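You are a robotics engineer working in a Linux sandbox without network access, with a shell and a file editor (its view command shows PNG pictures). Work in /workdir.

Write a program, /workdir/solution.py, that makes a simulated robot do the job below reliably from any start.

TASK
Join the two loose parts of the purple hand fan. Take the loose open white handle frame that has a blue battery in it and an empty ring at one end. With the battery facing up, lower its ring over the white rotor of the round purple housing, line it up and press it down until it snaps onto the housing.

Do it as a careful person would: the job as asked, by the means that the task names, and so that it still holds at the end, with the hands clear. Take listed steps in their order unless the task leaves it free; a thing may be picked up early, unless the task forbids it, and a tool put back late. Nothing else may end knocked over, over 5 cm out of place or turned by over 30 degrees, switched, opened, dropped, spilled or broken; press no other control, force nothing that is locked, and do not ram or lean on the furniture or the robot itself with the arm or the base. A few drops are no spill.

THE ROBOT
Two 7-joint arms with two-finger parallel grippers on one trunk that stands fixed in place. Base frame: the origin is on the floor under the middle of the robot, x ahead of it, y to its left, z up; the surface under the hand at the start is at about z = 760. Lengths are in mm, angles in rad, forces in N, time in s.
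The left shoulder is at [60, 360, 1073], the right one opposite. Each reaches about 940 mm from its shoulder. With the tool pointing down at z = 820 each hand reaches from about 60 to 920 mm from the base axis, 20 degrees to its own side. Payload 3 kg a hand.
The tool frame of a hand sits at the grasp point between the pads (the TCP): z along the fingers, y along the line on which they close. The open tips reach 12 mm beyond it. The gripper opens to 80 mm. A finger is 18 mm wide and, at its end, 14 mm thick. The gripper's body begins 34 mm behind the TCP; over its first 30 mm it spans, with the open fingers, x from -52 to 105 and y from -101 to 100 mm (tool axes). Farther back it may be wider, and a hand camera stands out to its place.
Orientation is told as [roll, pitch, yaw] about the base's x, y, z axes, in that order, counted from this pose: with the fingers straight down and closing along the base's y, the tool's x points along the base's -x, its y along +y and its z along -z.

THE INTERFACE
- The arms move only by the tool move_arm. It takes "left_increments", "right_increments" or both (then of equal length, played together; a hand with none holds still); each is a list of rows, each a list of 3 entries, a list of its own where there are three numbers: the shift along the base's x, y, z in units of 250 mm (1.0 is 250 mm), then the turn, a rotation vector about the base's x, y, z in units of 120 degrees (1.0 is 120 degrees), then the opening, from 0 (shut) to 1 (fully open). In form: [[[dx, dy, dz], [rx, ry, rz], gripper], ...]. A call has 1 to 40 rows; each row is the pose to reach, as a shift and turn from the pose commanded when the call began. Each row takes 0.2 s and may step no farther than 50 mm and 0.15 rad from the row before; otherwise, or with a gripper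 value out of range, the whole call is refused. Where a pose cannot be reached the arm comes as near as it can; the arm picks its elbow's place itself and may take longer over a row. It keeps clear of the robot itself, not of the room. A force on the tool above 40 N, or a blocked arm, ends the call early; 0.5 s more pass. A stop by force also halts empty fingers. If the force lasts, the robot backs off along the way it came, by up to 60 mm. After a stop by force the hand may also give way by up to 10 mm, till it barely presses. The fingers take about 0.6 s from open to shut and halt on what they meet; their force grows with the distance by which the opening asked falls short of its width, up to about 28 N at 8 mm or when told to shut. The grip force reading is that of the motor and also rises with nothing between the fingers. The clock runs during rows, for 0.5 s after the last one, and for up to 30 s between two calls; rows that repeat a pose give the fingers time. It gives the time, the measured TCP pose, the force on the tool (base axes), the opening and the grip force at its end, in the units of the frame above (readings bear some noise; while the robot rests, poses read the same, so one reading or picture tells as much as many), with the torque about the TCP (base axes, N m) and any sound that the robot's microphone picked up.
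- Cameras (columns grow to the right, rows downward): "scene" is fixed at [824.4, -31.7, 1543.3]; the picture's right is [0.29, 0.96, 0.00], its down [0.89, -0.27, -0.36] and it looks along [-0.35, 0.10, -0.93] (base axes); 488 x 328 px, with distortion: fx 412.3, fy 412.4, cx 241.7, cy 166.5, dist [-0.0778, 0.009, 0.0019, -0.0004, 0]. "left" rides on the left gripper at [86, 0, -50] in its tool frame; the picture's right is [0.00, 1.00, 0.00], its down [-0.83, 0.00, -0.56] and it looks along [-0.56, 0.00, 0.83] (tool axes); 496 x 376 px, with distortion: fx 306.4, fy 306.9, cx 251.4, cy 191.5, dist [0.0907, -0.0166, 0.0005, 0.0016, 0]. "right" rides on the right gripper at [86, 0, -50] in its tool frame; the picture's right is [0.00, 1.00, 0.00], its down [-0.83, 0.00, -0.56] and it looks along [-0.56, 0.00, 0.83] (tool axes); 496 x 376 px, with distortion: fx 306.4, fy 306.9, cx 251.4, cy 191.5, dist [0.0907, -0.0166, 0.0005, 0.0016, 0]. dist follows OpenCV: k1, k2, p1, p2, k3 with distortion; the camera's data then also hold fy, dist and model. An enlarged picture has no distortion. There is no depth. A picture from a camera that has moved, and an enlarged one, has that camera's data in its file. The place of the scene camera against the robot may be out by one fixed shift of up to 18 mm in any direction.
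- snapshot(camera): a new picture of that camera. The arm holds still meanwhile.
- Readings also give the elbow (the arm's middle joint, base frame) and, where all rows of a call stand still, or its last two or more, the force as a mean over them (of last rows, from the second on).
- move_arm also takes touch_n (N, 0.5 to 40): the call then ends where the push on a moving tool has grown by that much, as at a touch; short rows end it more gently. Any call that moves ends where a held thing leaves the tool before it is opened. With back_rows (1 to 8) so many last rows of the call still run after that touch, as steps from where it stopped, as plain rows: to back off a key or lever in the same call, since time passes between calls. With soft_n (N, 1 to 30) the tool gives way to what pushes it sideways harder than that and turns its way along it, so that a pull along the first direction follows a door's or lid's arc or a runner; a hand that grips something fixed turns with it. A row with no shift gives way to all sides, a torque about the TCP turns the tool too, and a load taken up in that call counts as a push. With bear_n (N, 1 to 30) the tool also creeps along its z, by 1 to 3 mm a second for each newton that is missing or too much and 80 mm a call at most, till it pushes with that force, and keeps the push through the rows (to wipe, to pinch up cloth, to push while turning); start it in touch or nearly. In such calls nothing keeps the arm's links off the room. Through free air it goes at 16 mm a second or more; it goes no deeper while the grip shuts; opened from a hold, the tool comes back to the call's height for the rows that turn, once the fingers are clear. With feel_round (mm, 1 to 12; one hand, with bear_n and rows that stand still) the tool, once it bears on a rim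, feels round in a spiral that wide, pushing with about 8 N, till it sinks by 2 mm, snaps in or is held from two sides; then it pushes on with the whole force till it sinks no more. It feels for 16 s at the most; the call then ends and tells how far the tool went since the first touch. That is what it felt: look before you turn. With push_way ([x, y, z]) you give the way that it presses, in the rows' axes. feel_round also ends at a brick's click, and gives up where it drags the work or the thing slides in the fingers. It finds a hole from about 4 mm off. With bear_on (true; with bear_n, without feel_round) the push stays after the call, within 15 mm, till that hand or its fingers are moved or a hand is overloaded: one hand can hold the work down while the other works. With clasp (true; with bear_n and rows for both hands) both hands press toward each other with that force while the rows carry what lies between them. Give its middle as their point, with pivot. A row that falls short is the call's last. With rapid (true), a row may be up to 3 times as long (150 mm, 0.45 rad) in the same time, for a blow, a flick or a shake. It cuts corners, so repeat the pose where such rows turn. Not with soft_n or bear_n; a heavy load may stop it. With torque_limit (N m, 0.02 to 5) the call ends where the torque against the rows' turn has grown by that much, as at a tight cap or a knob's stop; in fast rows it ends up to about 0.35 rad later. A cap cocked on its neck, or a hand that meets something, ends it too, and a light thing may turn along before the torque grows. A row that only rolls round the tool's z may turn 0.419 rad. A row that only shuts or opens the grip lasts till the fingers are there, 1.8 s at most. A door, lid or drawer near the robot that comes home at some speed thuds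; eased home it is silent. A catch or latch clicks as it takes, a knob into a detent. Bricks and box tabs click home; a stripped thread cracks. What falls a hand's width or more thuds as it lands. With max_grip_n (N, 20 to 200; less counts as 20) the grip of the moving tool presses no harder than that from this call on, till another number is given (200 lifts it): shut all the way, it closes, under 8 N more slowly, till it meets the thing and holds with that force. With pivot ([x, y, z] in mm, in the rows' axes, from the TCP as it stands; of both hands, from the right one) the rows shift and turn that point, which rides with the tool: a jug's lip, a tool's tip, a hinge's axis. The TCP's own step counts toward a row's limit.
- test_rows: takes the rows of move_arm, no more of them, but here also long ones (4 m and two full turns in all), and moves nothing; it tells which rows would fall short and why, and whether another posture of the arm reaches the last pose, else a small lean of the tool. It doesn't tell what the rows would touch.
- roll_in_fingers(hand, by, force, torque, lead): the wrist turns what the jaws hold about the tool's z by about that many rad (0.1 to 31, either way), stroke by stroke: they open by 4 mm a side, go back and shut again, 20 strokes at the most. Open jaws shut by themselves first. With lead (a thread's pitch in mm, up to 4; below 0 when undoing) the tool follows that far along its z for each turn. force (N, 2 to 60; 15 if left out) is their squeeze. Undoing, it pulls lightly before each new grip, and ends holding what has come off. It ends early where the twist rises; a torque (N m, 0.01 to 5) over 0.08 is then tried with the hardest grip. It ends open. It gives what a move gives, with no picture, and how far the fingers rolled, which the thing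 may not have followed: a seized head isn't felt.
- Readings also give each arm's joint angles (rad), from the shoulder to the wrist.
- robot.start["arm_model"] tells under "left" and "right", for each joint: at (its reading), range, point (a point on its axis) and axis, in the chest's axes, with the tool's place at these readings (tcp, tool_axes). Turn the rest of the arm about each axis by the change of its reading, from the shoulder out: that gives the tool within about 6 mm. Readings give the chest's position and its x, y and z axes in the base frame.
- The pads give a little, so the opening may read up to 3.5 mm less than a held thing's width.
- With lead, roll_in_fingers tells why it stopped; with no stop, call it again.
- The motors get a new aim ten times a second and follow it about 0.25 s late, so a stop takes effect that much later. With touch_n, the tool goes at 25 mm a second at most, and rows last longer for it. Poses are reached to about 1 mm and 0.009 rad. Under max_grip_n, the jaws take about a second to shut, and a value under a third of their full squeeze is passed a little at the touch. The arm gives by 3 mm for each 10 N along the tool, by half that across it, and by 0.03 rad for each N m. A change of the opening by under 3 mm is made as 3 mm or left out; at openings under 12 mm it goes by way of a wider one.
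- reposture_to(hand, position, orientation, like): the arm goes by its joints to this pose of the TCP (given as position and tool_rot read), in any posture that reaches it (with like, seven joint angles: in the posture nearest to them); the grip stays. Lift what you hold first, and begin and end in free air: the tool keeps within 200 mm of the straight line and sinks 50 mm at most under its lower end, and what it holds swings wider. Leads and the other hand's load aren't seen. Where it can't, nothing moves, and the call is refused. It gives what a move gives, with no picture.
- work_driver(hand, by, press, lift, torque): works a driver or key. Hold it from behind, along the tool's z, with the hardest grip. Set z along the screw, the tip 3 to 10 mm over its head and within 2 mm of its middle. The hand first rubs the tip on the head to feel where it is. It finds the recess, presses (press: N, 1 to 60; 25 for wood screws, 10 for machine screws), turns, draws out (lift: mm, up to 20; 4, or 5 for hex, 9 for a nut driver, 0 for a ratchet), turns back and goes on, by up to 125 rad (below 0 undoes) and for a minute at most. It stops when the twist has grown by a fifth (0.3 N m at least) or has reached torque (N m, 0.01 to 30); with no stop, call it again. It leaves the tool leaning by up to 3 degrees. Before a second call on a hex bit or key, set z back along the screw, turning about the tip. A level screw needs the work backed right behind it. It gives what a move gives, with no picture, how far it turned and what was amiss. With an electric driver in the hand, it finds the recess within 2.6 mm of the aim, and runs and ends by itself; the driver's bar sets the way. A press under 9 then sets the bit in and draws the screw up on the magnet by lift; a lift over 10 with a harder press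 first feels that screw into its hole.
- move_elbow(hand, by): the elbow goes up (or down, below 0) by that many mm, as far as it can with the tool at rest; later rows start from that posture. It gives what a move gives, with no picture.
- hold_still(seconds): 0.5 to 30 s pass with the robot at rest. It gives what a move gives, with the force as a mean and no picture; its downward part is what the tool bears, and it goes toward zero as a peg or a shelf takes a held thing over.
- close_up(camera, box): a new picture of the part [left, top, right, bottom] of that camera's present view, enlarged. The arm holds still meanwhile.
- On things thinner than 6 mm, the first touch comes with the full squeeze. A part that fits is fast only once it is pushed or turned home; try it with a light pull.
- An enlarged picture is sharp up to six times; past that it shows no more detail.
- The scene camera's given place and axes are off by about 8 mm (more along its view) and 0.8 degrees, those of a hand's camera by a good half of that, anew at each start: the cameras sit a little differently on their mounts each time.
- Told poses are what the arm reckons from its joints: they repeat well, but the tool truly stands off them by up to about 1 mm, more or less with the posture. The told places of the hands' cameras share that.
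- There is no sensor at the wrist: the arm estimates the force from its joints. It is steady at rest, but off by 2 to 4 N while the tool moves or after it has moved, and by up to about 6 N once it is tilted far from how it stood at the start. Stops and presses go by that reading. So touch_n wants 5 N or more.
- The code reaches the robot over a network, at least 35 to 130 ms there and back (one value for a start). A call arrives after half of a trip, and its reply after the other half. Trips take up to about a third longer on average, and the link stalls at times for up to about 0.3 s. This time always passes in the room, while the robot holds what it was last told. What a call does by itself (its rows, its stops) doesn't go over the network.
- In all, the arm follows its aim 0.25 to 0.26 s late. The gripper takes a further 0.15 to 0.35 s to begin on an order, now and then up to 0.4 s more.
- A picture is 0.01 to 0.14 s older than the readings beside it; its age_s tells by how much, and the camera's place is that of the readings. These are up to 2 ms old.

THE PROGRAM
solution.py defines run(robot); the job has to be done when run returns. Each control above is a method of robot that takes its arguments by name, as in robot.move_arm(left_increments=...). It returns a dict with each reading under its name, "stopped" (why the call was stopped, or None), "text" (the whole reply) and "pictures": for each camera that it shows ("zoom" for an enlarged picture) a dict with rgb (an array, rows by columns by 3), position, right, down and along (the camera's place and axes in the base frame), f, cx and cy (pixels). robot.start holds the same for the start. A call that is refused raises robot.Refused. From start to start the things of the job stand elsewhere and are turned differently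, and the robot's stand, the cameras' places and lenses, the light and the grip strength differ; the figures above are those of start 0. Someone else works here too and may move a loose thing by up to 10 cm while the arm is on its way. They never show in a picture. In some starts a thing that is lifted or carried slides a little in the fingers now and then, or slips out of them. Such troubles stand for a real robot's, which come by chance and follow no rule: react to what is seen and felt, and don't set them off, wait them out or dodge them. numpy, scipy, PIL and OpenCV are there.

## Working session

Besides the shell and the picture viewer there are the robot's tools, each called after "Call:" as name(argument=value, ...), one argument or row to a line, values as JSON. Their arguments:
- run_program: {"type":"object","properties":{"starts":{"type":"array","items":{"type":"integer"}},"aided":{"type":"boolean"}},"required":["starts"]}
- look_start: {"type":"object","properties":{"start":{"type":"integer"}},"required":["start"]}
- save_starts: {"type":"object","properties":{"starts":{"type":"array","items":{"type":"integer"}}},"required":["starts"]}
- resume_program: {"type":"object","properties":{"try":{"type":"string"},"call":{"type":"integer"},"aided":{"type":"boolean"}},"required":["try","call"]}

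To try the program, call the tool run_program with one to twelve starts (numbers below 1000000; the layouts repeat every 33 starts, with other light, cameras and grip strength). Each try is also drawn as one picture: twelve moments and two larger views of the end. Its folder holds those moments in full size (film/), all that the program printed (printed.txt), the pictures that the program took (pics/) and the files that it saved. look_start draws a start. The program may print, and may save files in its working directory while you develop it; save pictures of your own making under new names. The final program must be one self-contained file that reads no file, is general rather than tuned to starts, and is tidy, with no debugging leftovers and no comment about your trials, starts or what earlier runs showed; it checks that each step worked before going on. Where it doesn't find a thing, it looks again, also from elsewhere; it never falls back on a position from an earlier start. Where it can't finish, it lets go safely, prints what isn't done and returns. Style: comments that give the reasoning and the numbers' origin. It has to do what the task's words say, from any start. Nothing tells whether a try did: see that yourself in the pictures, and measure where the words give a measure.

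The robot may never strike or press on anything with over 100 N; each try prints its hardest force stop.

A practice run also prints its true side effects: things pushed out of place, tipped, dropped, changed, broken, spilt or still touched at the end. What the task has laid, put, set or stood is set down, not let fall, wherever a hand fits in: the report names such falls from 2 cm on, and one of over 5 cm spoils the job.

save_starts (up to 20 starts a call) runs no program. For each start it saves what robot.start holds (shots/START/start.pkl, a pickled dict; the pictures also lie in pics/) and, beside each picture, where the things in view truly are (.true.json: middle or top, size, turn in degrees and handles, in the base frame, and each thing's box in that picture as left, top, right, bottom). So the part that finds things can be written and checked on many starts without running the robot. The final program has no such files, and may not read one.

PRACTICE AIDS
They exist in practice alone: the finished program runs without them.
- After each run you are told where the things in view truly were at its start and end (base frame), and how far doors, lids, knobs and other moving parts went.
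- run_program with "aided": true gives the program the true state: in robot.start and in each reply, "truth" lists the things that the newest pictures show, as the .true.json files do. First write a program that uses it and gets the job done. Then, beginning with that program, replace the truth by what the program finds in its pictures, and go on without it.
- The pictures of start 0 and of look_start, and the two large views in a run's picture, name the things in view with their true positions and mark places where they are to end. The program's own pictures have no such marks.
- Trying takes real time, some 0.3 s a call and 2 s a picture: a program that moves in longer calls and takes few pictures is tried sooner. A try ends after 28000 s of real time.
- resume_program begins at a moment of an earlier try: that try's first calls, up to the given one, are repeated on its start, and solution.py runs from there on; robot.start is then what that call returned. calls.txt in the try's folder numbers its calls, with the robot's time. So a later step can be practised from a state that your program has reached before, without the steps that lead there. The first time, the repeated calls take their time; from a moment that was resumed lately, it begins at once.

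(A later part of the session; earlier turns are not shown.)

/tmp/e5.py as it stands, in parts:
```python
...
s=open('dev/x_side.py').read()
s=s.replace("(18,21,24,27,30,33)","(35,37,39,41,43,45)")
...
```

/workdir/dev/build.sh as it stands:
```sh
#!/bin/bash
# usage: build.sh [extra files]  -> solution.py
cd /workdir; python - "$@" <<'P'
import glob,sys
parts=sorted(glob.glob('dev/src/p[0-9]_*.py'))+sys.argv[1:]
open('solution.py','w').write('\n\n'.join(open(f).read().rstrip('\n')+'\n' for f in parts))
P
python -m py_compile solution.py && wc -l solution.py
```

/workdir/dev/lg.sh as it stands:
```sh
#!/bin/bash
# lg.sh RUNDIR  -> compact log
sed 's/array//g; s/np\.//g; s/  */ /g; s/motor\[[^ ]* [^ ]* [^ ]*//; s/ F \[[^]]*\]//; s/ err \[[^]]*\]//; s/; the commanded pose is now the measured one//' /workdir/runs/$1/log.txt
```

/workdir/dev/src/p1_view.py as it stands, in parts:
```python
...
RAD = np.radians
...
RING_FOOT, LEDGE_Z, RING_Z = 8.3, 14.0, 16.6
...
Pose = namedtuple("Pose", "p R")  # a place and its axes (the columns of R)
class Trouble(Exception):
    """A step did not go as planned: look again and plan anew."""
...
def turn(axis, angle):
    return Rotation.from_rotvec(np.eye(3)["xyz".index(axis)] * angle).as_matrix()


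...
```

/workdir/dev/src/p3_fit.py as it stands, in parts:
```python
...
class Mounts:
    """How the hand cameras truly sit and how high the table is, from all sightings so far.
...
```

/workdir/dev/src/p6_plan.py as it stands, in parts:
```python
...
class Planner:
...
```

```bash
cd /workdir && cat dev/x_resume.py && cat dev/x_debug.py && ls -d runs/066* tries/066* 2>/dev/null; ls | head -30
```

```text
_run2=run
def run(robot):
    robot.start["pictures"]={c:robot.snapshot(camera=c)["pictures"][c] for c in ("scene","left","right")}
    _run2(robot)
# ---- DEBUG wrappers (dev only)
import pickle as _pk, time as _time
np.set_printoptions(precision=2,suppress=True,linewidth=200)
_LOG=[]; _T0=_time.process_time()
def _show(P): return np.r_[P.p,np.degrees(Rotation.from_matrix(P.R).as_euler('xyz'))]
_f=open('log.txt','w')
def _log(*a):
    print(*a,file=_f); _f.flush()
def _pv(v):
    d=dict(v.__dict__); d['rgb']=d['rgb'].astype('u1'); d['clear']=d['clear']>0; d['told']=tuple(d['told']); d['camera']=tuple(d['camera']); return d
def _wrapfit(name):
    g=globals()[name]
    def w(view,guess,*a,**k):
        r=g(view,guess,*a,**k)
        _log('  ',name,'guess',_show(guess),'->',r and (_show(r.pose),round(float(r.share),2),r.count))
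        _LOG.append((name,_pv(view),tuple(guess),a,r and (tuple(r.pose),r.share,r.count)))
        return r
    globals()[name]=w
for _n in ('fit_housing','fit_frame','fit_held_frame'): _wrapfit(_n)
_LAST={}
_fb=frame_by_battery
def frame_by_battery(view,last,half,table):
    r=_fb(view,last,half,table); _log('   battery',r and (_show(r[0]),r[1])); _LOG.append(('battery',_pv(view),tuple(last),(half,table),r and (tuple(r[0]),r[1],0))); return r
def _wrapm(cls,name,post=None):
    g=getattr(cls,name)
    def w(self,*a,**k):
        if not post: _log(name,'t',_LAST.get('t'),'cpu',round(_time.process_time()-_T0))
        r=g(self,*a,**k)
        if post: post(self,r,*a,**k)
        return r
    setattr(cls,name,w)
for _n in ('look_round','survey','inspect_housing','shift_housing','pick_frame','put_frame_down','seat_ring','line_up','let_go','press_ring','clear_hands','carry','pass_frame_on','recover_frame','lay_frame_flat','lower_ring','see_frame_on_housing'): _wrapm(Job,_n)
def _truth(rep):
    return ' '.join(f"{t['name'][:5]}{t['centre']}/{t['yaw']}/{t['tilt']}" for t in rep.get('truth') or [] if t['name'] in ('motor housing',) or (t['name']=='handle frame' and t['centre'][0]<870 and abs(t['centre'][0]-879)>2))
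def _cool(rep):
    j=_LAST.get('job')
    if j and j.housing:
        for t in rep.get('truth') or []:
            if t['name'] in ('cooling plate','motor plug') and np.linalg.norm((np.array(t['centre'])-j.housing.p)[:2])<85:
                v=(t['name'],tuple(t['centre']),t['yaw'],t['tilt'])
                if v!=_LAST.get(t['name']): _LAST[t['name']]=v; _log('   COOLER',v)
def _pplay(self,r,stances,opening,**k):
    _cool(self.reading)
    _LAST['t']=self.reading['time']; j=_LAST.get('job')
    _log('     move',self.side[0],len(stances),stances[-1].p,np.degrees(stances[-1][1:]),'err',self.tool.p-stances[-1].p,'F',self.read('ft_force'),'gap',self.read('finger_gap'),'q3',self.read('joint angles')[2],'q7',self.read('joint angles')[6],r or '',self.reading.get('heard') or '',
         ('ring-h',_show(chain(inverse(j.housing),j.carried()))) if j and j.in_hand and np.linalg.norm((j.carried().p-j.housing.p)[:2])<10 else '',_truth(self.reading))
    if 'feel_round' in k: _log('  FEEL',self.reading['text'][:400])
    if r=='out of reach': _log([l for l in self.reading['text'].split('\n') if 'out of reach' in l])
_wrapm(Arm,'play',_pplay)
_wrapm(Mounts,'learn',lambda s,r,*a:_log('   learn',_show(r),'L',s.offsets['left']*[1,1,1,57,57,57],'R',s.offsets['right']*[1,1,1,57,57,57],'table',round(s.table,2)))
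def _pplan(s,r,home):
    _log('  PLAN',r and (round(float(r.cost),1),r.hold.arm.side,round(np.degrees(r.hold.lean)),r.direct,r.shift and (r.shift.arm.side,r.shift.path[-1].p-r.shift.path[0].p,round(np.degrees(r.shift.path[-1].yaw-r.shift.path[0].yaw)),round(np.degrees(r.shift.grip.pitch)))),'room',s.room_cost(s.housing))
    j=_LAST['job']; _LOG.append(('plan',[[_pv(x) for x in v.views] for v in j.surveys],j.table,tuple(s.housing),s.frame and tuple(s.frame),tuple(home)))
_wrapm(Planner,'plan',_pplan)
_wrapm(Planner,'resting_place',lambda s,r,*a:_log('  REST',r[0] and (_show(r[0]),r[1].arm.side,round(np.degrees(r[1].lean)),r[1].at)))
_wrapm(Job,'housing_comes_along',lambda s,r:_log('  ALONG',r))
_wrapm(Job,'__init__',lambda s,r,*a:_LAST.update(job=s))
_run=run
def run(robot):
    try: _run(robot)
    finally:
        _log('end t',_LAST.get('t'),'cpu',round(_time.process_time()-_T0)); _pk.dump(_LOG,open('log.pkl','wb'))
runs/066_start221
runs/066_start231
runs/066_start232
runs/066_start233
runs/066_start234
runs/066_start235
runs/066_start236
runs/066_start237
runs/066_start238
runs/066_start239
runs/066_start240
runs/066_start241
__pycache__
dev
pics
runs
shots
solution.py
start0
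```

```bash
cd /workdir && cat runs/066_start237/calls.txt | cut -c1-170 | sed -n 1,70p; head -30 runs/066_start237/printed.txt; ls runs/075* ; dev/lg.sh runs/075* | cut -c1-200 | head -80
```

```text
1 3.9 s move_arm
2 7.8 s move_arm
3 7.9 s snapshot
4 9.2 s move_arm
5 9.3 s snapshot
6 10.6 s move_arm
7 10.7 s snapshot
8 13.2 s move_arm
9 13.3 s close_up
10 20.8 s move_arm
11 20.9 s close_up
12 31.4 s move_arm
13 31.5 s snapshot
14 32.7 s move_arm
15 32.8 s snapshot
16 34.0 s move_arm
17 34.1 s snapshot
18 46.8 s move_arm
19 46.9 s snapshot
20 48.0 s move_arm
21 50.2 s move_arm
22 52.4 s move_arm
23 54.8 s move_arm
24 56.6 s move_arm
25 58.2 s move_arm
26 61.3 s move_arm
27 61.4 s close_up
28 66.2 s move_arm
29 66.3 s close_up
30 71.3 s move_arm
31 71.4 s snapshot
32 73.5 s move_arm
33 74.5 s move_arm
34 76.3 s move_arm
35 78.2 s move_arm
36 82.8 s move_arm
37 89.5 s move_arm
38 91.1 s move_arm
39 93.1 s move_arm
40 95.1 s move_arm
41 96.9 s move_arm
42 98.7 s move_arm
43 102.7 s move_arm
44 102.8 s snapshot
45 104.1 s move_arm
46 104.2 s snapshot
47 105.4 s move_arm
48 105.5 s snapshot
49 108.0 s move_arm
50 108.0 s close_up
51 112.9 s move_arm
52 113.0 s close_up
53 116.9 s move_arm
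54 117.0 s snapshot
55 118.4 s move_arm
56 118.5 s snapshot
57 119.7 s move_arm
58 119.8 s snapshot
59 133.3 s move_arm
60 133.4 s snapshot
61 135.5 s move_arm
62 137.8 s move_arm
63 137.9 s snapshot
64 139.3 s move_arm
65 139.4 s snapshot
66 140.7 s move_arm
67 140.8 s snapshot
68 143.2 s move_arm
69 143.3 s close_up
70 148.0 s move_arm
Trouble: the right arm was stopped: stopped in row 15 (right hand): the held thing left the tool; the commanded pose is now the measured one.
Trouble: a part moved between two pictures.
Trouble: a part moved between two pictures.
Trouble: a part moved between two pictures.
Trouble: a part moved between two pictures.
Trouble: a part moved between two pictures.
Trouble: a part moved between two pictures.
Trouble: a part moved between two pictures.
Trouble: a part moved between two pictures.
Trouble: a part moved between two pictures.
Trouble: a part moved between two pictures.
Trouble: a part moved between two pictures.
Trouble: a part moved between two pictures.
Trouble: a part moved between two pictures.
Trouble: a part moved between two pictures.
Trouble: a part moved between two pictures.
Trouble: a part moved between two pictures.
Trouble: a part moved between two pictures.
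Trouble: a part moved between two pictures.
Trouble: a part moved between two pictures.
Not done: the frame is not snapped onto the housing.
calls.txt
film
film.png
log.pkl
log.txt
pics
printed.txt
solution.pysed: can't read /workdir/runs/runs/075_start237/log.txt: No such file or directory
```

```bash
cd /workdir && dev/lg.sh 075_start237 | cut -c1-220 | head -70; grep -m3 -n "learn" runs/074_start237/log.txt | cut -c1-200; grep -n PLAN runs/074_start237/log.txt | cut -c1-200
```

```text
look_round t None cpu 0
survey t None cpu 1
 move l 2 [ 576.73 547.81 1030. ] [20. 0.] gap 79.9 q3 -0.206 q7 -0.01 
 move r 15 [ 718.84 -56.36 1070.38] [105. 34.14] gap 79.7 q3 0.302 q7 -1.141  handl[771.0, -83.0, 776.0]/163.0/4
 move r 3 [ 698.09 -112.65 1070.38] [105. 34.14] gap 79.7 q3 0.312 q7 -1.11  handl[771.0, -83.0, 776.0]/163.0/4
 move r 3 [ 662.55 -35.6 1070.38] [105. 34.14] gap 79.7 q3 0.337 q7 -1.025  handl[771.0, -83.0, 776.0]/163.0/4
inspect_housing t 106.8 cpu 1
 move r 8 [706.84 -52.36 861.36] [105. 34.14] gap 79.7 q3 0.293 q7 -0.902  handl[771.0, -83.0, 776.0]/163.0/4
 fit_housing guess [718. -94. 760. 0. 0. 0.] -> (([717.25, -95.09, 752.44, 0. , 0.01, -8.18]), 1.0, 196)
 move r 17 [725.38 -89.74 872.4 ] [30. 10.] gap 79.7 q3 0.319 q7 -0.002  handl[771.0, -83.0, 776.0]/163.0/4
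 fit_housing guess [717.25 -95.09 752.44 0. 0.01 -8.18] -> (([716.83, -92.08, 752.42, 0.05, -0.03, -8.18]), 0.96, 184)
 learn [716.67 -92.39 759.73 0. 0. -8.18] L [0. 0. 0. 0. 0. 0.] R [-0.16 2.55 -6.93 -0.05 -0. -0. ] table 759.73
survey t 115.2 cpu 4
survey t 115.2 cpu 4
survey t 115.2 cpu 4
 PLAN (21.8, 'right', 0, False_, ('right', ([-14.74, 35.02, 0. ]), 0, 0)) room 12
shift_housing t 115.2 cpu 9
 COOLER ('cooling plate', (730.0, -136.0, 762.0), 13.0, 0)
 move r 8 [736.47 -95.24 860.73] [-8.18 0. ] gap 73.7 q3 0.209 q7 0.611  handl[771.0, -83.0, 776.0]/163.0/4
 fit_housing guess [716.67 -92.39 759.73 0. 0. -8.18] -> (([716.33, -92.56, 759.12, 0.04, -0.07, -8.18]), 0.95, 184)
 move r 2 [716.33 -92.56 821.73] [-8.18 0. ] gap 73.7 q3 0.201 q7 0.635  handl[771.0, -83.0, 776.0]/163.0/4
 move r 7 [716.33 -92.56 785.73] [-8.18 0. ] gap 73.7 q3 0.188 q7 0.639  handl[771.0, -83.0, 776.0]/163.0/4
 move r 5 [716.33 -92.56 785.73] [-8.18 0. ] gap 58.1 q3 0.188 q7 0.639  handl[771.0, -83.0, 776.0]/163.0/4
 COOLER ('cooling plate', (717.0, -101.0, 762.0), 21.0, 0)
 move r 15 [701.59 -57.53 785.73] [-8.18 0. ] gap 58.1 q3 0.188 q7 0.691  handl[758.0, -65.0, 776.0]/147.0/4
 move r 5 [701.59 -57.53 785.73] [-8.18 0. ] gap 74.0 q3 0.188 q7 0.691  handl[758.0, -65.0, 775.0]/148.0/3
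 move r 5 [701.59 -57.53 825.73] [-8.18 0. ] gap 74.0 q3 0.199 q7 0.684  handl[757.0, -65.0, 775.0]/147.0/3
inspect_housing t 135.6 cpu 9
 move r 12 [723.46 -94.84 861.09] [-60. 34.14] gap 79.9 q3 0.284 q7 1.098  handl[757.0, -65.0, 775.0]/147.0/3
 fit_housing guess [701.9 -57.5 759.73 0. 0. -8.18] -> (([701.44, -57.53, 759.33, -0. , 0. , -8.33]), 0.92, 196)
 move r 17 [710.13 -55.3 872.13] [15. 10.] gap 79.9 q3 0.29 q7 0.269  handl[757.0, -65.0, 775.0]/147.0/3
 fit_housing guess [701.44 -57.53 759.33 -0. 0. -8.33] -> (([701.84, -58.03, 759.81, 0.02, -0.03, -8.33]), 0.92, 184)
 learn [701.78 -57.68 760.07 0. 0. -8.33] L [0. 0. 0. 0. 0. 0.] R [ 0.06 2.71 -7.34 -0.05 0. -0. ] table 760.07
 PLAN (12.0, 'right', 0, False_, None) room 0
pass_frame_on t 143.1 cpu 10
 REST (([ 703. , -245. , 759.73, 0. , 0. , 74. ]), 'right', 0, 84)
pick_frame t 143.1 cpu 10
 move r 12 [773.44 -76.17 851.84] [74. 12.] gap 79.9 q3 0.323 q7 -0.737  handl[757.0, -65.0, 775.0]/147.0/3
 fit_frame guess [ 758. -130. 759.73 0. 0. 74. ] -> None
clear_hands t 147.2 cpu 11
 COOLER ('motor plug', (761.0, -87.0, 765.0), 28.0, 39)
 move r 3 [773.44 -76.17 870.07] [74. 12.] gap 79.9 q3 0.325 q7 -0.742  handl[757.0, -65.0, 775.0]/147.0/3
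recover_frame t 148.9 cpu 11
survey t 148.9 cpu 11
 move r 15 [ 751.22 -16.85 1070.45] [135. 34.14] gap 79.9 q3 0.374 q7 -1.499  handl[757.0, -65.0, 775.0]/147.0/3
 move r 3 [ 732.1 -73.72 1070.45] [135. 34.14] gap 79.9 q3 0.428 q7 -1.466  handl[757.0, -65.0, 775.0]/147.0/3
 move r 3 [ 694.35 2.27 1070.45] [135. 34.14] gap 79.9 q3 0.443 q7 -1.382  handl[757.0, -65.0, 775.0]/147.0/3
 battery (([ 727.77, -105.23, 760.07, 0. , 0. , 56.31]), 1)
 move r 5 [744.99 -3.19 921.44] [135. 34.14] gap 79.9 q3 0.351 q7 -1.311  handl[757.0, -65.0, 775.0]/147.0/3
 battery (([ 728.57, -106.4 , 760.07, 0. , 0. , 56.82]), 1)
 fit_frame guess [ 728.57 -106.4 760.07 0. 0. 56.82] -> (([ 728.66, -107.18, 767.33, -1.26, 2.06, 56.71]), 0.85, 266)
lay_frame_flat t 157.0 cpu 15
 move r 17 [774.76 -36.96 830.57] [56.71 0. ] gap 62.1 q3 0.401 q7 -0.417  handl[757.0, -65.0, 775.0]/147.0/3
 move r 12 [774.76 -36.96 775.57] [56.71 0. ] gap 62.1 q3 0.379 q7 -0.424  handl[757.0, -65.0, 775.0]/147.0/3
 move r 5 [774.76 -36.96 775.57] [56.71 0. ] gap 33.2 q3 0.379 q7 -0.424  handl[757.0, -65.0, 775.0]/147.0/3
 REST (([ 703.93, -259.56, 759.73, 0. , 0. , 71.71]), 'right', 0, 84)
put_frame_down t 169.6 cpu 15
carry t 169.6 cpu 15
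 move r 18 [ 730.29 -179.8 804.49] [71.71 0. ] gap 33.2 q3 0.447 q7 -0.723  handl[720.0, -212.0, 804.0]/162.0/3
 move r 12 [ 730.29 -179.8 774.23] [71.71 0. ] gap 33.2 q3 0.426 q7 -0.719  handl[720.0, -212.0, 774.0]/162.0/3
let_go t 177.7 cpu 16
 move r 5 [ 730.29 -179.8 774.23] [71.71 0. ] gap 46.2 q3 0.426 q7 -0.717  handl[720.0, -212.0, 771.0]/162.0/0
 move r 6 [ 730.29 -179.8 809.23] [71.71 0. ] gap 46.2 q3 0.449 q7 -0.73  handl[720.0, -212.0, 771.0]/162.0/0
survey t 181.5 cpu 16
 move r 10 [ 719.76 -136.26 1070.45] [105. 34.14] gap 79.9 q3 0.419 q7 -1.127  handl[720.0, -212.0, 771.0]/162.0/0
 COOLER ('motor plug', (762.0, -86.0, 765.0), 11.0, 42)
 move r 3 [ 693.22 -190.07 1070.45] [105. 34.14] gap 79.9 q3 0.459 q7 -1.124  handl[720.0, -212.0, 771.0]/162.0/0
 move r 3 [ 665.94 -109.73 1070.45] [105. 34.14] gap 79.9 q3 0.487 q7 -1.03  handl[720.0, -212.0, 771.0]/162.0/0
 battery (([ 704.06, -258.44, 760.07, 0. , 0. , 71.57]), 1)
 move r 6 [ 720.1 -135.2 921.44] [105. 34.14] gap 79.9 q3 0.389 q7 -0.965  handl[720.0, -212.0, 771.0]/162.0/0
12:   learn [ 723.97 -103.06  759.73    0.      0.    -16.72] L [0. 0. 0. 0. 0. 0.] R [ 0.3   2.84 -6.97 -0.06  0.01  0.  ] table 759.73
39:   learn [ 712.81 -108.83  759.72    0.      0.      8.74] L [0. 0. 0. 0. 0. 0.] R [ 0.33  2.84 -7.1  -0.06  0.01  0.  ] table 759.72
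45:   learn [793.5  -57.74 759.72   0.     0.   134.87] L [0. 0. 0. 0. 0. 0.] R [ 0.33  2.85 -7.1  -0.06  0.01  0.  ] table 759.72
22:  PLAN (8.3, 'right', 0, np.True_, ('right', array([-11.2 ,  -5.77,   0.  ]), 26, 0)) room inf
40:  PLAN (0.0, 'right', 0, np.True_, None) room 0
```

```bash
cd /workdir && cat > dev/x_home.py <<'E'
_plan0=Planner.plan
Planner.plan=lambda s,home:_plan0(s,Pose(np.array([723.97,-103.06,759.73]),turn("z",RAD(-16.72))))
E
dev/build.sh dev/x_debug.py dev/x_home.py dev/x_resume.py
```

```text
1806 solution.py
```

Call:
resume_program(
  try="066_start237",
  call=42,
  aided=true,
)

```text
start 237: the program ran to its end; ended at 188 s after 52 calls; force stops 0; side effects: none; picture: runs/076_start237/film.png
truly, at the start (base frame, mm): motor housing middle [723.0, -104.0, 773.0], turned 73.0 degrees; square hanging loop middle [593.0, -262.0, 761.0], turned 159.0 degrees; battery cell middle [733.0, 3.0, 772.0], turned -135.0 degrees; screw tray middle [634.0, -443.0, 773.0], turned -129.0 degrees; screw tray middle [709.0, -396.0, 773.0], turned -131.0 degrees; handle frame middle [757.0, -22.0, 771.0], turned -135.0 degrees; small screw middle [517.0, -492.0, 761.0], turned -94.0 degrees; small screw middle [509.0, -493.0, 761.0], turned -67.0 degrees; fan rotor middle [723.0, -104.0, 793.0], turned to 0.0 degrees (shut 0.0, open 360.0); small screw middle [519.0, -503.0, 761.0], turned 91.0 degrees; small screw middle [510.0, -504.0, 761.0], turned 81.0 degrees; fan button middle [755.0, -44.0, 768.0], slid to -0.0 (shut 0.0, open 1.0); small screw middle [526.0, -507.0, 761.0], turned -124.0 degrees; cooling plate middle [734.0, -148.0, 762.0], turned 7.0 degrees; small screw middle [521.0, -517.0, 761.0],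 turned 141.0 degrees; small screw middle [521.0, -524.0, 761.0], turned -149.0 degrees
truly, at the end (base frame, mm): motor housing middle [718.0, -93.0, 776.0], turned 82.0 degrees; driver bit middle [504.0, -595.0, 778.0], turned to 0.0 degrees (shut 0.0, open 360.0); small screw middle [521.0, -524.0, 761.0], turned -149.0 degrees; small screw middle [521.0, -517.0, 761.0], turned 141.0 degrees; small screw middle [526.0, -507.0, 761.0], turned -124.0 degrees; small screw middle [519.0, -503.0, 761.0], turned 91.0 degrees; driver lever middle [413.0, -550.0, 802.0], turned to -0.0 degrees (shut 0.0, open 7.0); screw tray middle [634.0, -443.0, 773.0], turned -129.0 degrees; electric screwdriver middle [405.0, -546.0, 778.0], turned -116.0 degrees; screw tray middle [709.0, -396.0, 773.0], turned -131.0 degrees; air speed tester middle [457.0, -821.0, 778.0], turned -135.0 degrees; rear shell middle [698.0, 587.0, 663.0], turned 135.0 degrees; rear shell middle [676.0, 635.0, 663.0], turned -45.0 degrees; rear shell middle [263.0, -650.0, 793.0], turned -131.0 degrees; square hanging loop middle [593.0, -262.0, 761.0], turned 159.0 degrees; rear shell middle [772.0, 516.0, 663.0], turned 135.0 degrees
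truly, parts that move: fan rotor turns from 0 (shut) to 360 (open) degrees: 0 at the start, 0 to 0.4 on the way, 0.3 at the end; fan button slides from 0 (shut) to 1 (open) mm: -0 at the start, -0 to -0 on the way, -0 at the end; driver bit turns from 0 (shut) to 360 (open) degrees: 0 at the start, 0 to 0 on the way, 0 at the end; fan rotor turns from 0 (shut) to 360 (open) degrees: 0.2 at the start, 0.2 to 0.2 on the way, 0.2 at the end; fan rotor turns from 0 (shut) to 360 (open) degrees: -0 at the start, -0 to -0 on the way, -0 at the end; driver lever turns from 0 (shut) to 7 (open) degrees: -0 at the start, -0 to -0 on the way, -0 at the end; long carton flap turns from 0 (shut) to 180 (open) degrees: 215.6 at the start, 215.6 to 215.6 on the way, 215.6 at the end
The frame is snapped onto the housing.
```

```bash
cd /workdir && dev/lg.sh 076_start237 | cut -c1-220 | grep -v "^ move" | head -70; cat runs/076_start237/printed.txt
```

```text
look_round t None cpu 0
survey t None cpu 1
inspect_housing t 106.9 cpu 1
 fit_housing guess [718. -94. 760. 0. 0. 0.] -> (([717.07, -95.23, 752.61, 0.01, 0.01, -8.25]), 0.96, 196)
 fit_housing guess [717.07 -95.23 752.61 0.01 0.01 -8.25] -> (([716.69, -92.06, 752.44, 0.06, -0.03, -8.25]), 0.98, 184)
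 learn [716.63 -92.44 759.73 0. 0. -8.25] L [0. 0. 0. 0. 0. 0.] R [-0.28 2.6 -6.83 -0.05 -0.01 -0. ] table 759.73
survey t 116.1 cpu 5
survey t 116.1 cpu 5
survey t 116.1 cpu 5
 PLAN (24.0, 'right', 0, False_, None) room 12
pass_frame_on t 116.1 cpu 8
 REST (([ 797.43, -269.37, 759.73, 0. , 0. , 119. ]), 'right', 0, 70)
pick_frame t 116.1 cpu 9
 COOLER ('cooling plate', (730.0, -136.0, 762.0), 13.0, 0)
 fit_frame guess [ 758. -130. 759.73 0. 0. 74. ] -> (([ 756.95, -131.59, 767.07, -0.02, 0.06, 72.64]), 0.85, 266)
 learn [ 757.3 -130.72 759.8 0. 0. 72.63] L [0. 0. 0. 0. 0. 0.] R [-0.4 1.19 -4.26 -0.42 -0. 0. ] table 759.8
put_frame_down t 129.5 cpu 9
carry t 129.5 cpu 9
let_go t 135.4 cpu 9
 PLAN (12.0, 'right', 0, True_, None) room 12
pick_frame t 139.5 cpu 10
 fit_frame guess [ 797.43 -269.37 759.73 0. 0. 119. ] -> (([ 798.57, -268.64, 756.42, 0.01, -0.04, 119.13]), 0.79, 266)
 learn [ 798.74 -269.03 759.78 0. 0. 119.13] L [0. 0. 0. 0. 0. 0.] R [-0.35 1.62 -5.07 -0.31 -0.01 -0. ] table 759.78
 COOLER ('motor plug', (784.0, -97.0, 764.0), 34.0, 19)
carry t 148.3 cpu 10
lower_ring t 155.8 cpu 11
line_up t 155.8 cpu 11
 fit_held_frame guess [716.39 -93.05 814.91 0.12 -0.17 -8.3 ] -> (([714.79, -94.3 , 818.84, -0.01, 6.6 , -8.28]), 0.79, 180)
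 fit_housing guess [716.63 -92.44 759.73 0. 0. -8.25] -> (([716.76, -92.66, 757.06, -0. , 0. , -8.25]), 0.86, 72)
 fit_held_frame guess [716.82 -92.31 815.18 0.02 0.3 -8.39] -> (([716.66, -92.38, 814.78, -0.01, 0.43, -8.39]), 0.82, 180)
 fit_housing guess [716.76 -92.66 759.78 0. 0. -8.25] -> (([717.19, -92.78, 756.85, -0.01, 0. , -8.25]), 0.9, 72)
 COOLER ('motor plug', (784.0, -97.0, 764.0), 34.0, 18)
seat_ring t 162.4 cpu 11
 COOLER ('motor plug', (781.0, -97.0, 764.0), 22.0, 28)
 COOLER ('cooling plate', (730.0, -135.0, 762.0), 13.0, 0)
 fit_held_frame guess [717.68 -92.99 771.9 0.11 -0.26 -8.38] -> (([718.23, -92.74, 772.39, 0.14, -0.52, -8.38]), 0.79, 180)
let_go t 164.4 cpu 11
press_ring t 168.3 cpu 11
see_frame_on_housing t 168.3 cpu 11
 fit_frame guess [717.41 -92.81 777.37 0. 7. -8.25] -> (([716.66, -92.29, 776.9 , -0.37, 6.45, -8.67]), 0.96, 186)
 COOLER ('cooling plate', (730.0, -134.0, 762.0), 13.0, 0)
 COOLER ('cooling plate', (730.0, -134.0, 762.0), 13.0, 3)
see_frame_on_housing t 180.9 cpu 12
 fit_frame guess [717.81 -92.41 777.37 0. 7. -8.67] -> (([718.21, -92.18, 775.53, -0.29, 6.04, -7.69]), 0.97, 186)
clear_hands t 183.7 cpu 12
end t 187.7 cpu 12
The frame is snapped onto the housing.
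```

```bash
cd /workdir && cat dev/src/p3*.py | sed -n '/^class Mounts/,$p'
```

```text
class Mounts:
    """How the hand cameras truly sit and how high the table is, from all sightings so far.

    A part that stands still must come out at one place from every side. That is linear in the
    cameras' small shifts and turns, the table's height and the places of the parts.
    """

    def __init__(self):
        self.offsets = {"left": np.zeros(6), "right": np.zeros(6)}
        self.table = TABLE_Z
        self.sightings = []

    def true_camera(self, view):
        return nudge(view.told, self.offsets[view.side], np.zeros(3))

    def correct(self, view):
        view.camera = self.true_camera(view)
        return view

    def knows(self, side):
        return any(seen[0][0] == side for seen in self.sightings)

    def margin(self, side):
        """How far off a part may seem in this hand's pictures: three times the told error at first."""
        return 7 if self.knows(side) else 15

    def learn(self, views, poses, height):
        """Take in one part's poses as fitted in several views; height is that of its top face."""
        self.sightings.append([(view.side, view.told, place(inverse(view.camera), pose.p + height * UP), height)
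                               for view, pose in zip(views, poses)])
        n = 13 + 2 * len(self.sightings)
        # Told errors of a hand camera: about 4.5 mm, more along its view, and 0.45 degrees.
        errors = [3.5, 3.5, 5.5, 0.005, 0.005, 0.005]
        rows = [np.eye(13, n) / np.r_[errors, errors, 1.][:, None]]
        values = [np.zeros(13)]
        for k, seen in enumerate(self.sightings):
            for side, told, point, top in seen:
                row = np.zeros((3, n))
                at = 6 * (side == "right")
                row[:, at:at + 6] = np.hstack([-np.eye(3), np.cross(np.eye(3), point)])
                row[:, [13 + 2 * k, 14 + 2 * k, 12]] = told.R.T
                # Distance comes from apparent size and is less sure than direction.
                distance = np.linalg.norm(point)
                ray = np.outer(point, point) / distance ** 2
                weight = (np.eye(3) - ray) / 0.4 + ray / (0.3 + 0.004 * distance)
                rows.append(weight @ row)
                values.append(weight @ (point + (told.p - (TABLE_Z + top) * UP) @ told.R))
        rows, values = np.vstack(rows), np.concatenate(values)
        solution = np.linalg.lstsq(rows, values, rcond=None)[0]
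        if np.abs(rows @ solution - values)[-3 * len(views):].max() > 5:
            self.sightings.pop()
            raise Trouble("a part moved between two pictures")
        self.offsets = {"left": solution[:6], "right": solution[6:12]}
        self.table = TABLE_Z + solution[12]
        yaws = np.array([heading(chain(chain(self.true_camera(view), inverse(view.camera)), pose))
                         for view, pose in zip(views, poses)])
        return Pose(np.r_[solution[-2:], self.table], turn("z", np.angle(np.exp(1j * yaws).sum())))
```

```bash
cd /workdir && cat > dev/x_refuse.py <<'E'
_learn0=Mounts.learn
def _learn1(s,views,poses,height):
    if height==RING_Z and poses[-1].p[2]>s.table+4: raise Trouble("a part moved between two pictures")
    return _learn0(s,views,poses,height)
Mounts.learn=_learn1
E
dev/build.sh dev/x_debug.py dev/x_home.py dev/x_refuse.py dev/x_resume.py
```

```text
1813 solution.py
```

Call:
resume_program(
  try="066_start237",
  call=42,
  aided=true,
)

```text
start 237: the program ran to its end; ended at 255 s after 97 calls; force stops 0; side effects: none; picture: runs/077_start237/film.png
truly, at the start (base frame, mm): motor housing middle [723.0, -104.0, 773.0], turned 73.0 degrees; square hanging loop middle [593.0, -262.0, 761.0], turned 159.0 degrees; battery cell middle [733.0, 3.0, 772.0], turned -135.0 degrees; screw tray middle [634.0, -443.0, 773.0], turned -129.0 degrees; screw tray middle [709.0, -396.0, 773.0], turned -131.0 degrees; handle frame middle [757.0, -22.0, 771.0], turned -135.0 degrees; small screw middle [517.0, -492.0, 761.0], turned -94.0 degrees; small screw middle [509.0, -493.0, 761.0], turned -67.0 degrees; fan rotor middle [723.0, -104.0, 793.0], turned to 0.0 degrees (shut 0.0, open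 360.0); small screw middle [519.0, -503.0, 761.0], turned 91.0 degrees; small screw middle [510.0, -504.0, 761.0], turned 81.0 degrees; fan button middle [755.0, -44.0, 768.0], slid to -0.0 (shut 0.0, open 1.0); small screw middle [526.0, -507.0, 761.0], turned -124.0 degrees; cooling plate middle [734.0, -148.0, 762.0], turned 7.0 degrees; small screw middle [521.0, -517.0, 761.0], turned 141.0 degrees; small screw middle [521.0, -524.0, 761.0], turned -149.0 degrees
truly, at the end (base frame, mm): motor housing middle [716.0, -91.0, 776.0], turned 82.0 degrees; driver bit middle [504.0, -595.0, 778.0], turned to 0.0 degrees (shut 0.0, open 360.0); small screw middle [521.0, -524.0, 761.0], turned -149.0 degrees; small screw middle [521.0, -517.0, 761.0], turned 141.0 degrees; small screw middle [526.0, -507.0, 761.0], turned -124.0 degrees; small screw middle [519.0, -503.0, 761.0], turned 91.0 degrees; driver lever middle [413.0, -550.0, 802.0], turned to -0.0 degrees (shut 0.0, open 7.0); screw tray middle [634.0, -443.0, 773.0], turned -129.0 degrees; electric screwdriver middle [405.0, -546.0, 778.0], turned -116.0 degrees; screw tray middle [709.0, -396.0, 773.0], turned -131.0 degrees; air speed tester middle [457.0, -821.0, 778.0], turned -135.0 degrees; rear shell middle [698.0, 587.0, 663.0], turned 135.0 degrees; rear shell middle [676.0, 635.0, 663.0], turned -45.0 degrees; rear shell middle [263.0, -650.0, 793.0], turned -131.0 degrees; square hanging loop middle [593.0, -262.0, 761.0], turned 159.0 degrees; rear shell middle [772.0, 516.0, 663.0], turned 135.0 degrees
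truly, parts that move: fan rotor turns from 0 (shut) to 360 (open) degrees: 0 at the start, 0 to 1.5 on the way, 1.5 at the end; fan button slides from 0 (shut) to 1 (open) mm: -0 at the start, -0 to -0 on the way, -0 at the end; driver bit turns from 0 (shut) to 360 (open) degrees: 0 at the start, 0 to 0 on the way, 0 at the end; fan rotor turns from 0 (shut) to 360 (open) degrees: 0.2 at the start, 0.2 to 0.3 on the way, 0.3 at the end; fan rotor turns from 0 (shut) to 360 (open) degrees: -0 at the start, -0 to -0 on the way, -0 at the end; driver lever turns from 0 (shut) to 7 (open) degrees: -0 at the start, -0 to -0 on the way, -0 at the end; long carton flap turns from 0 (shut) to 180 (open) degrees: 215.6 at the start, 215.6 to 215.6 on the way, 215.6 at the end
Trouble: a part moved between two pictures.
Trouble: a part moved between two pictures.
The frame is snapped onto the housing.
```

```bash
cd /workdir && dev/build.sh && cp solution.py dev/final_candidate_5.py && awk 'length>120' solution.py | wc -l && grep -n "open(\|pickle\|truth\|DEBUG\|_log" solution.py; python -m pyflakes solution.py 2>&1 | head; diff dev/final_candidate_4.py solution.py
```

```text
1732 solution.py
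0
python3.13: No module named pyflakes
1176a1177
>         self.misses = 0                       # how often in a row it could not be picked up
1404a1406
>         self.misses += 1
1420a1423
>         self.misses = 0
1633c1636,1637
<             if self.lies_flat(view):
---
>             # After two misses it is laid elsewhere anyway: on the motor's plug it still looks flat.
>             if self.lies_flat(view) and self.misses < 2:
1634a1639
>             self.misses = 0
1665c1670
<         if self.astray and not self.ring_is_on:
---
>         if (self.astray or self.misses >= 2) and not self.ring_is_on:
1677a1683
>         self.set_fingers(arm, 0.)                     # just after a slip they are still closing
```

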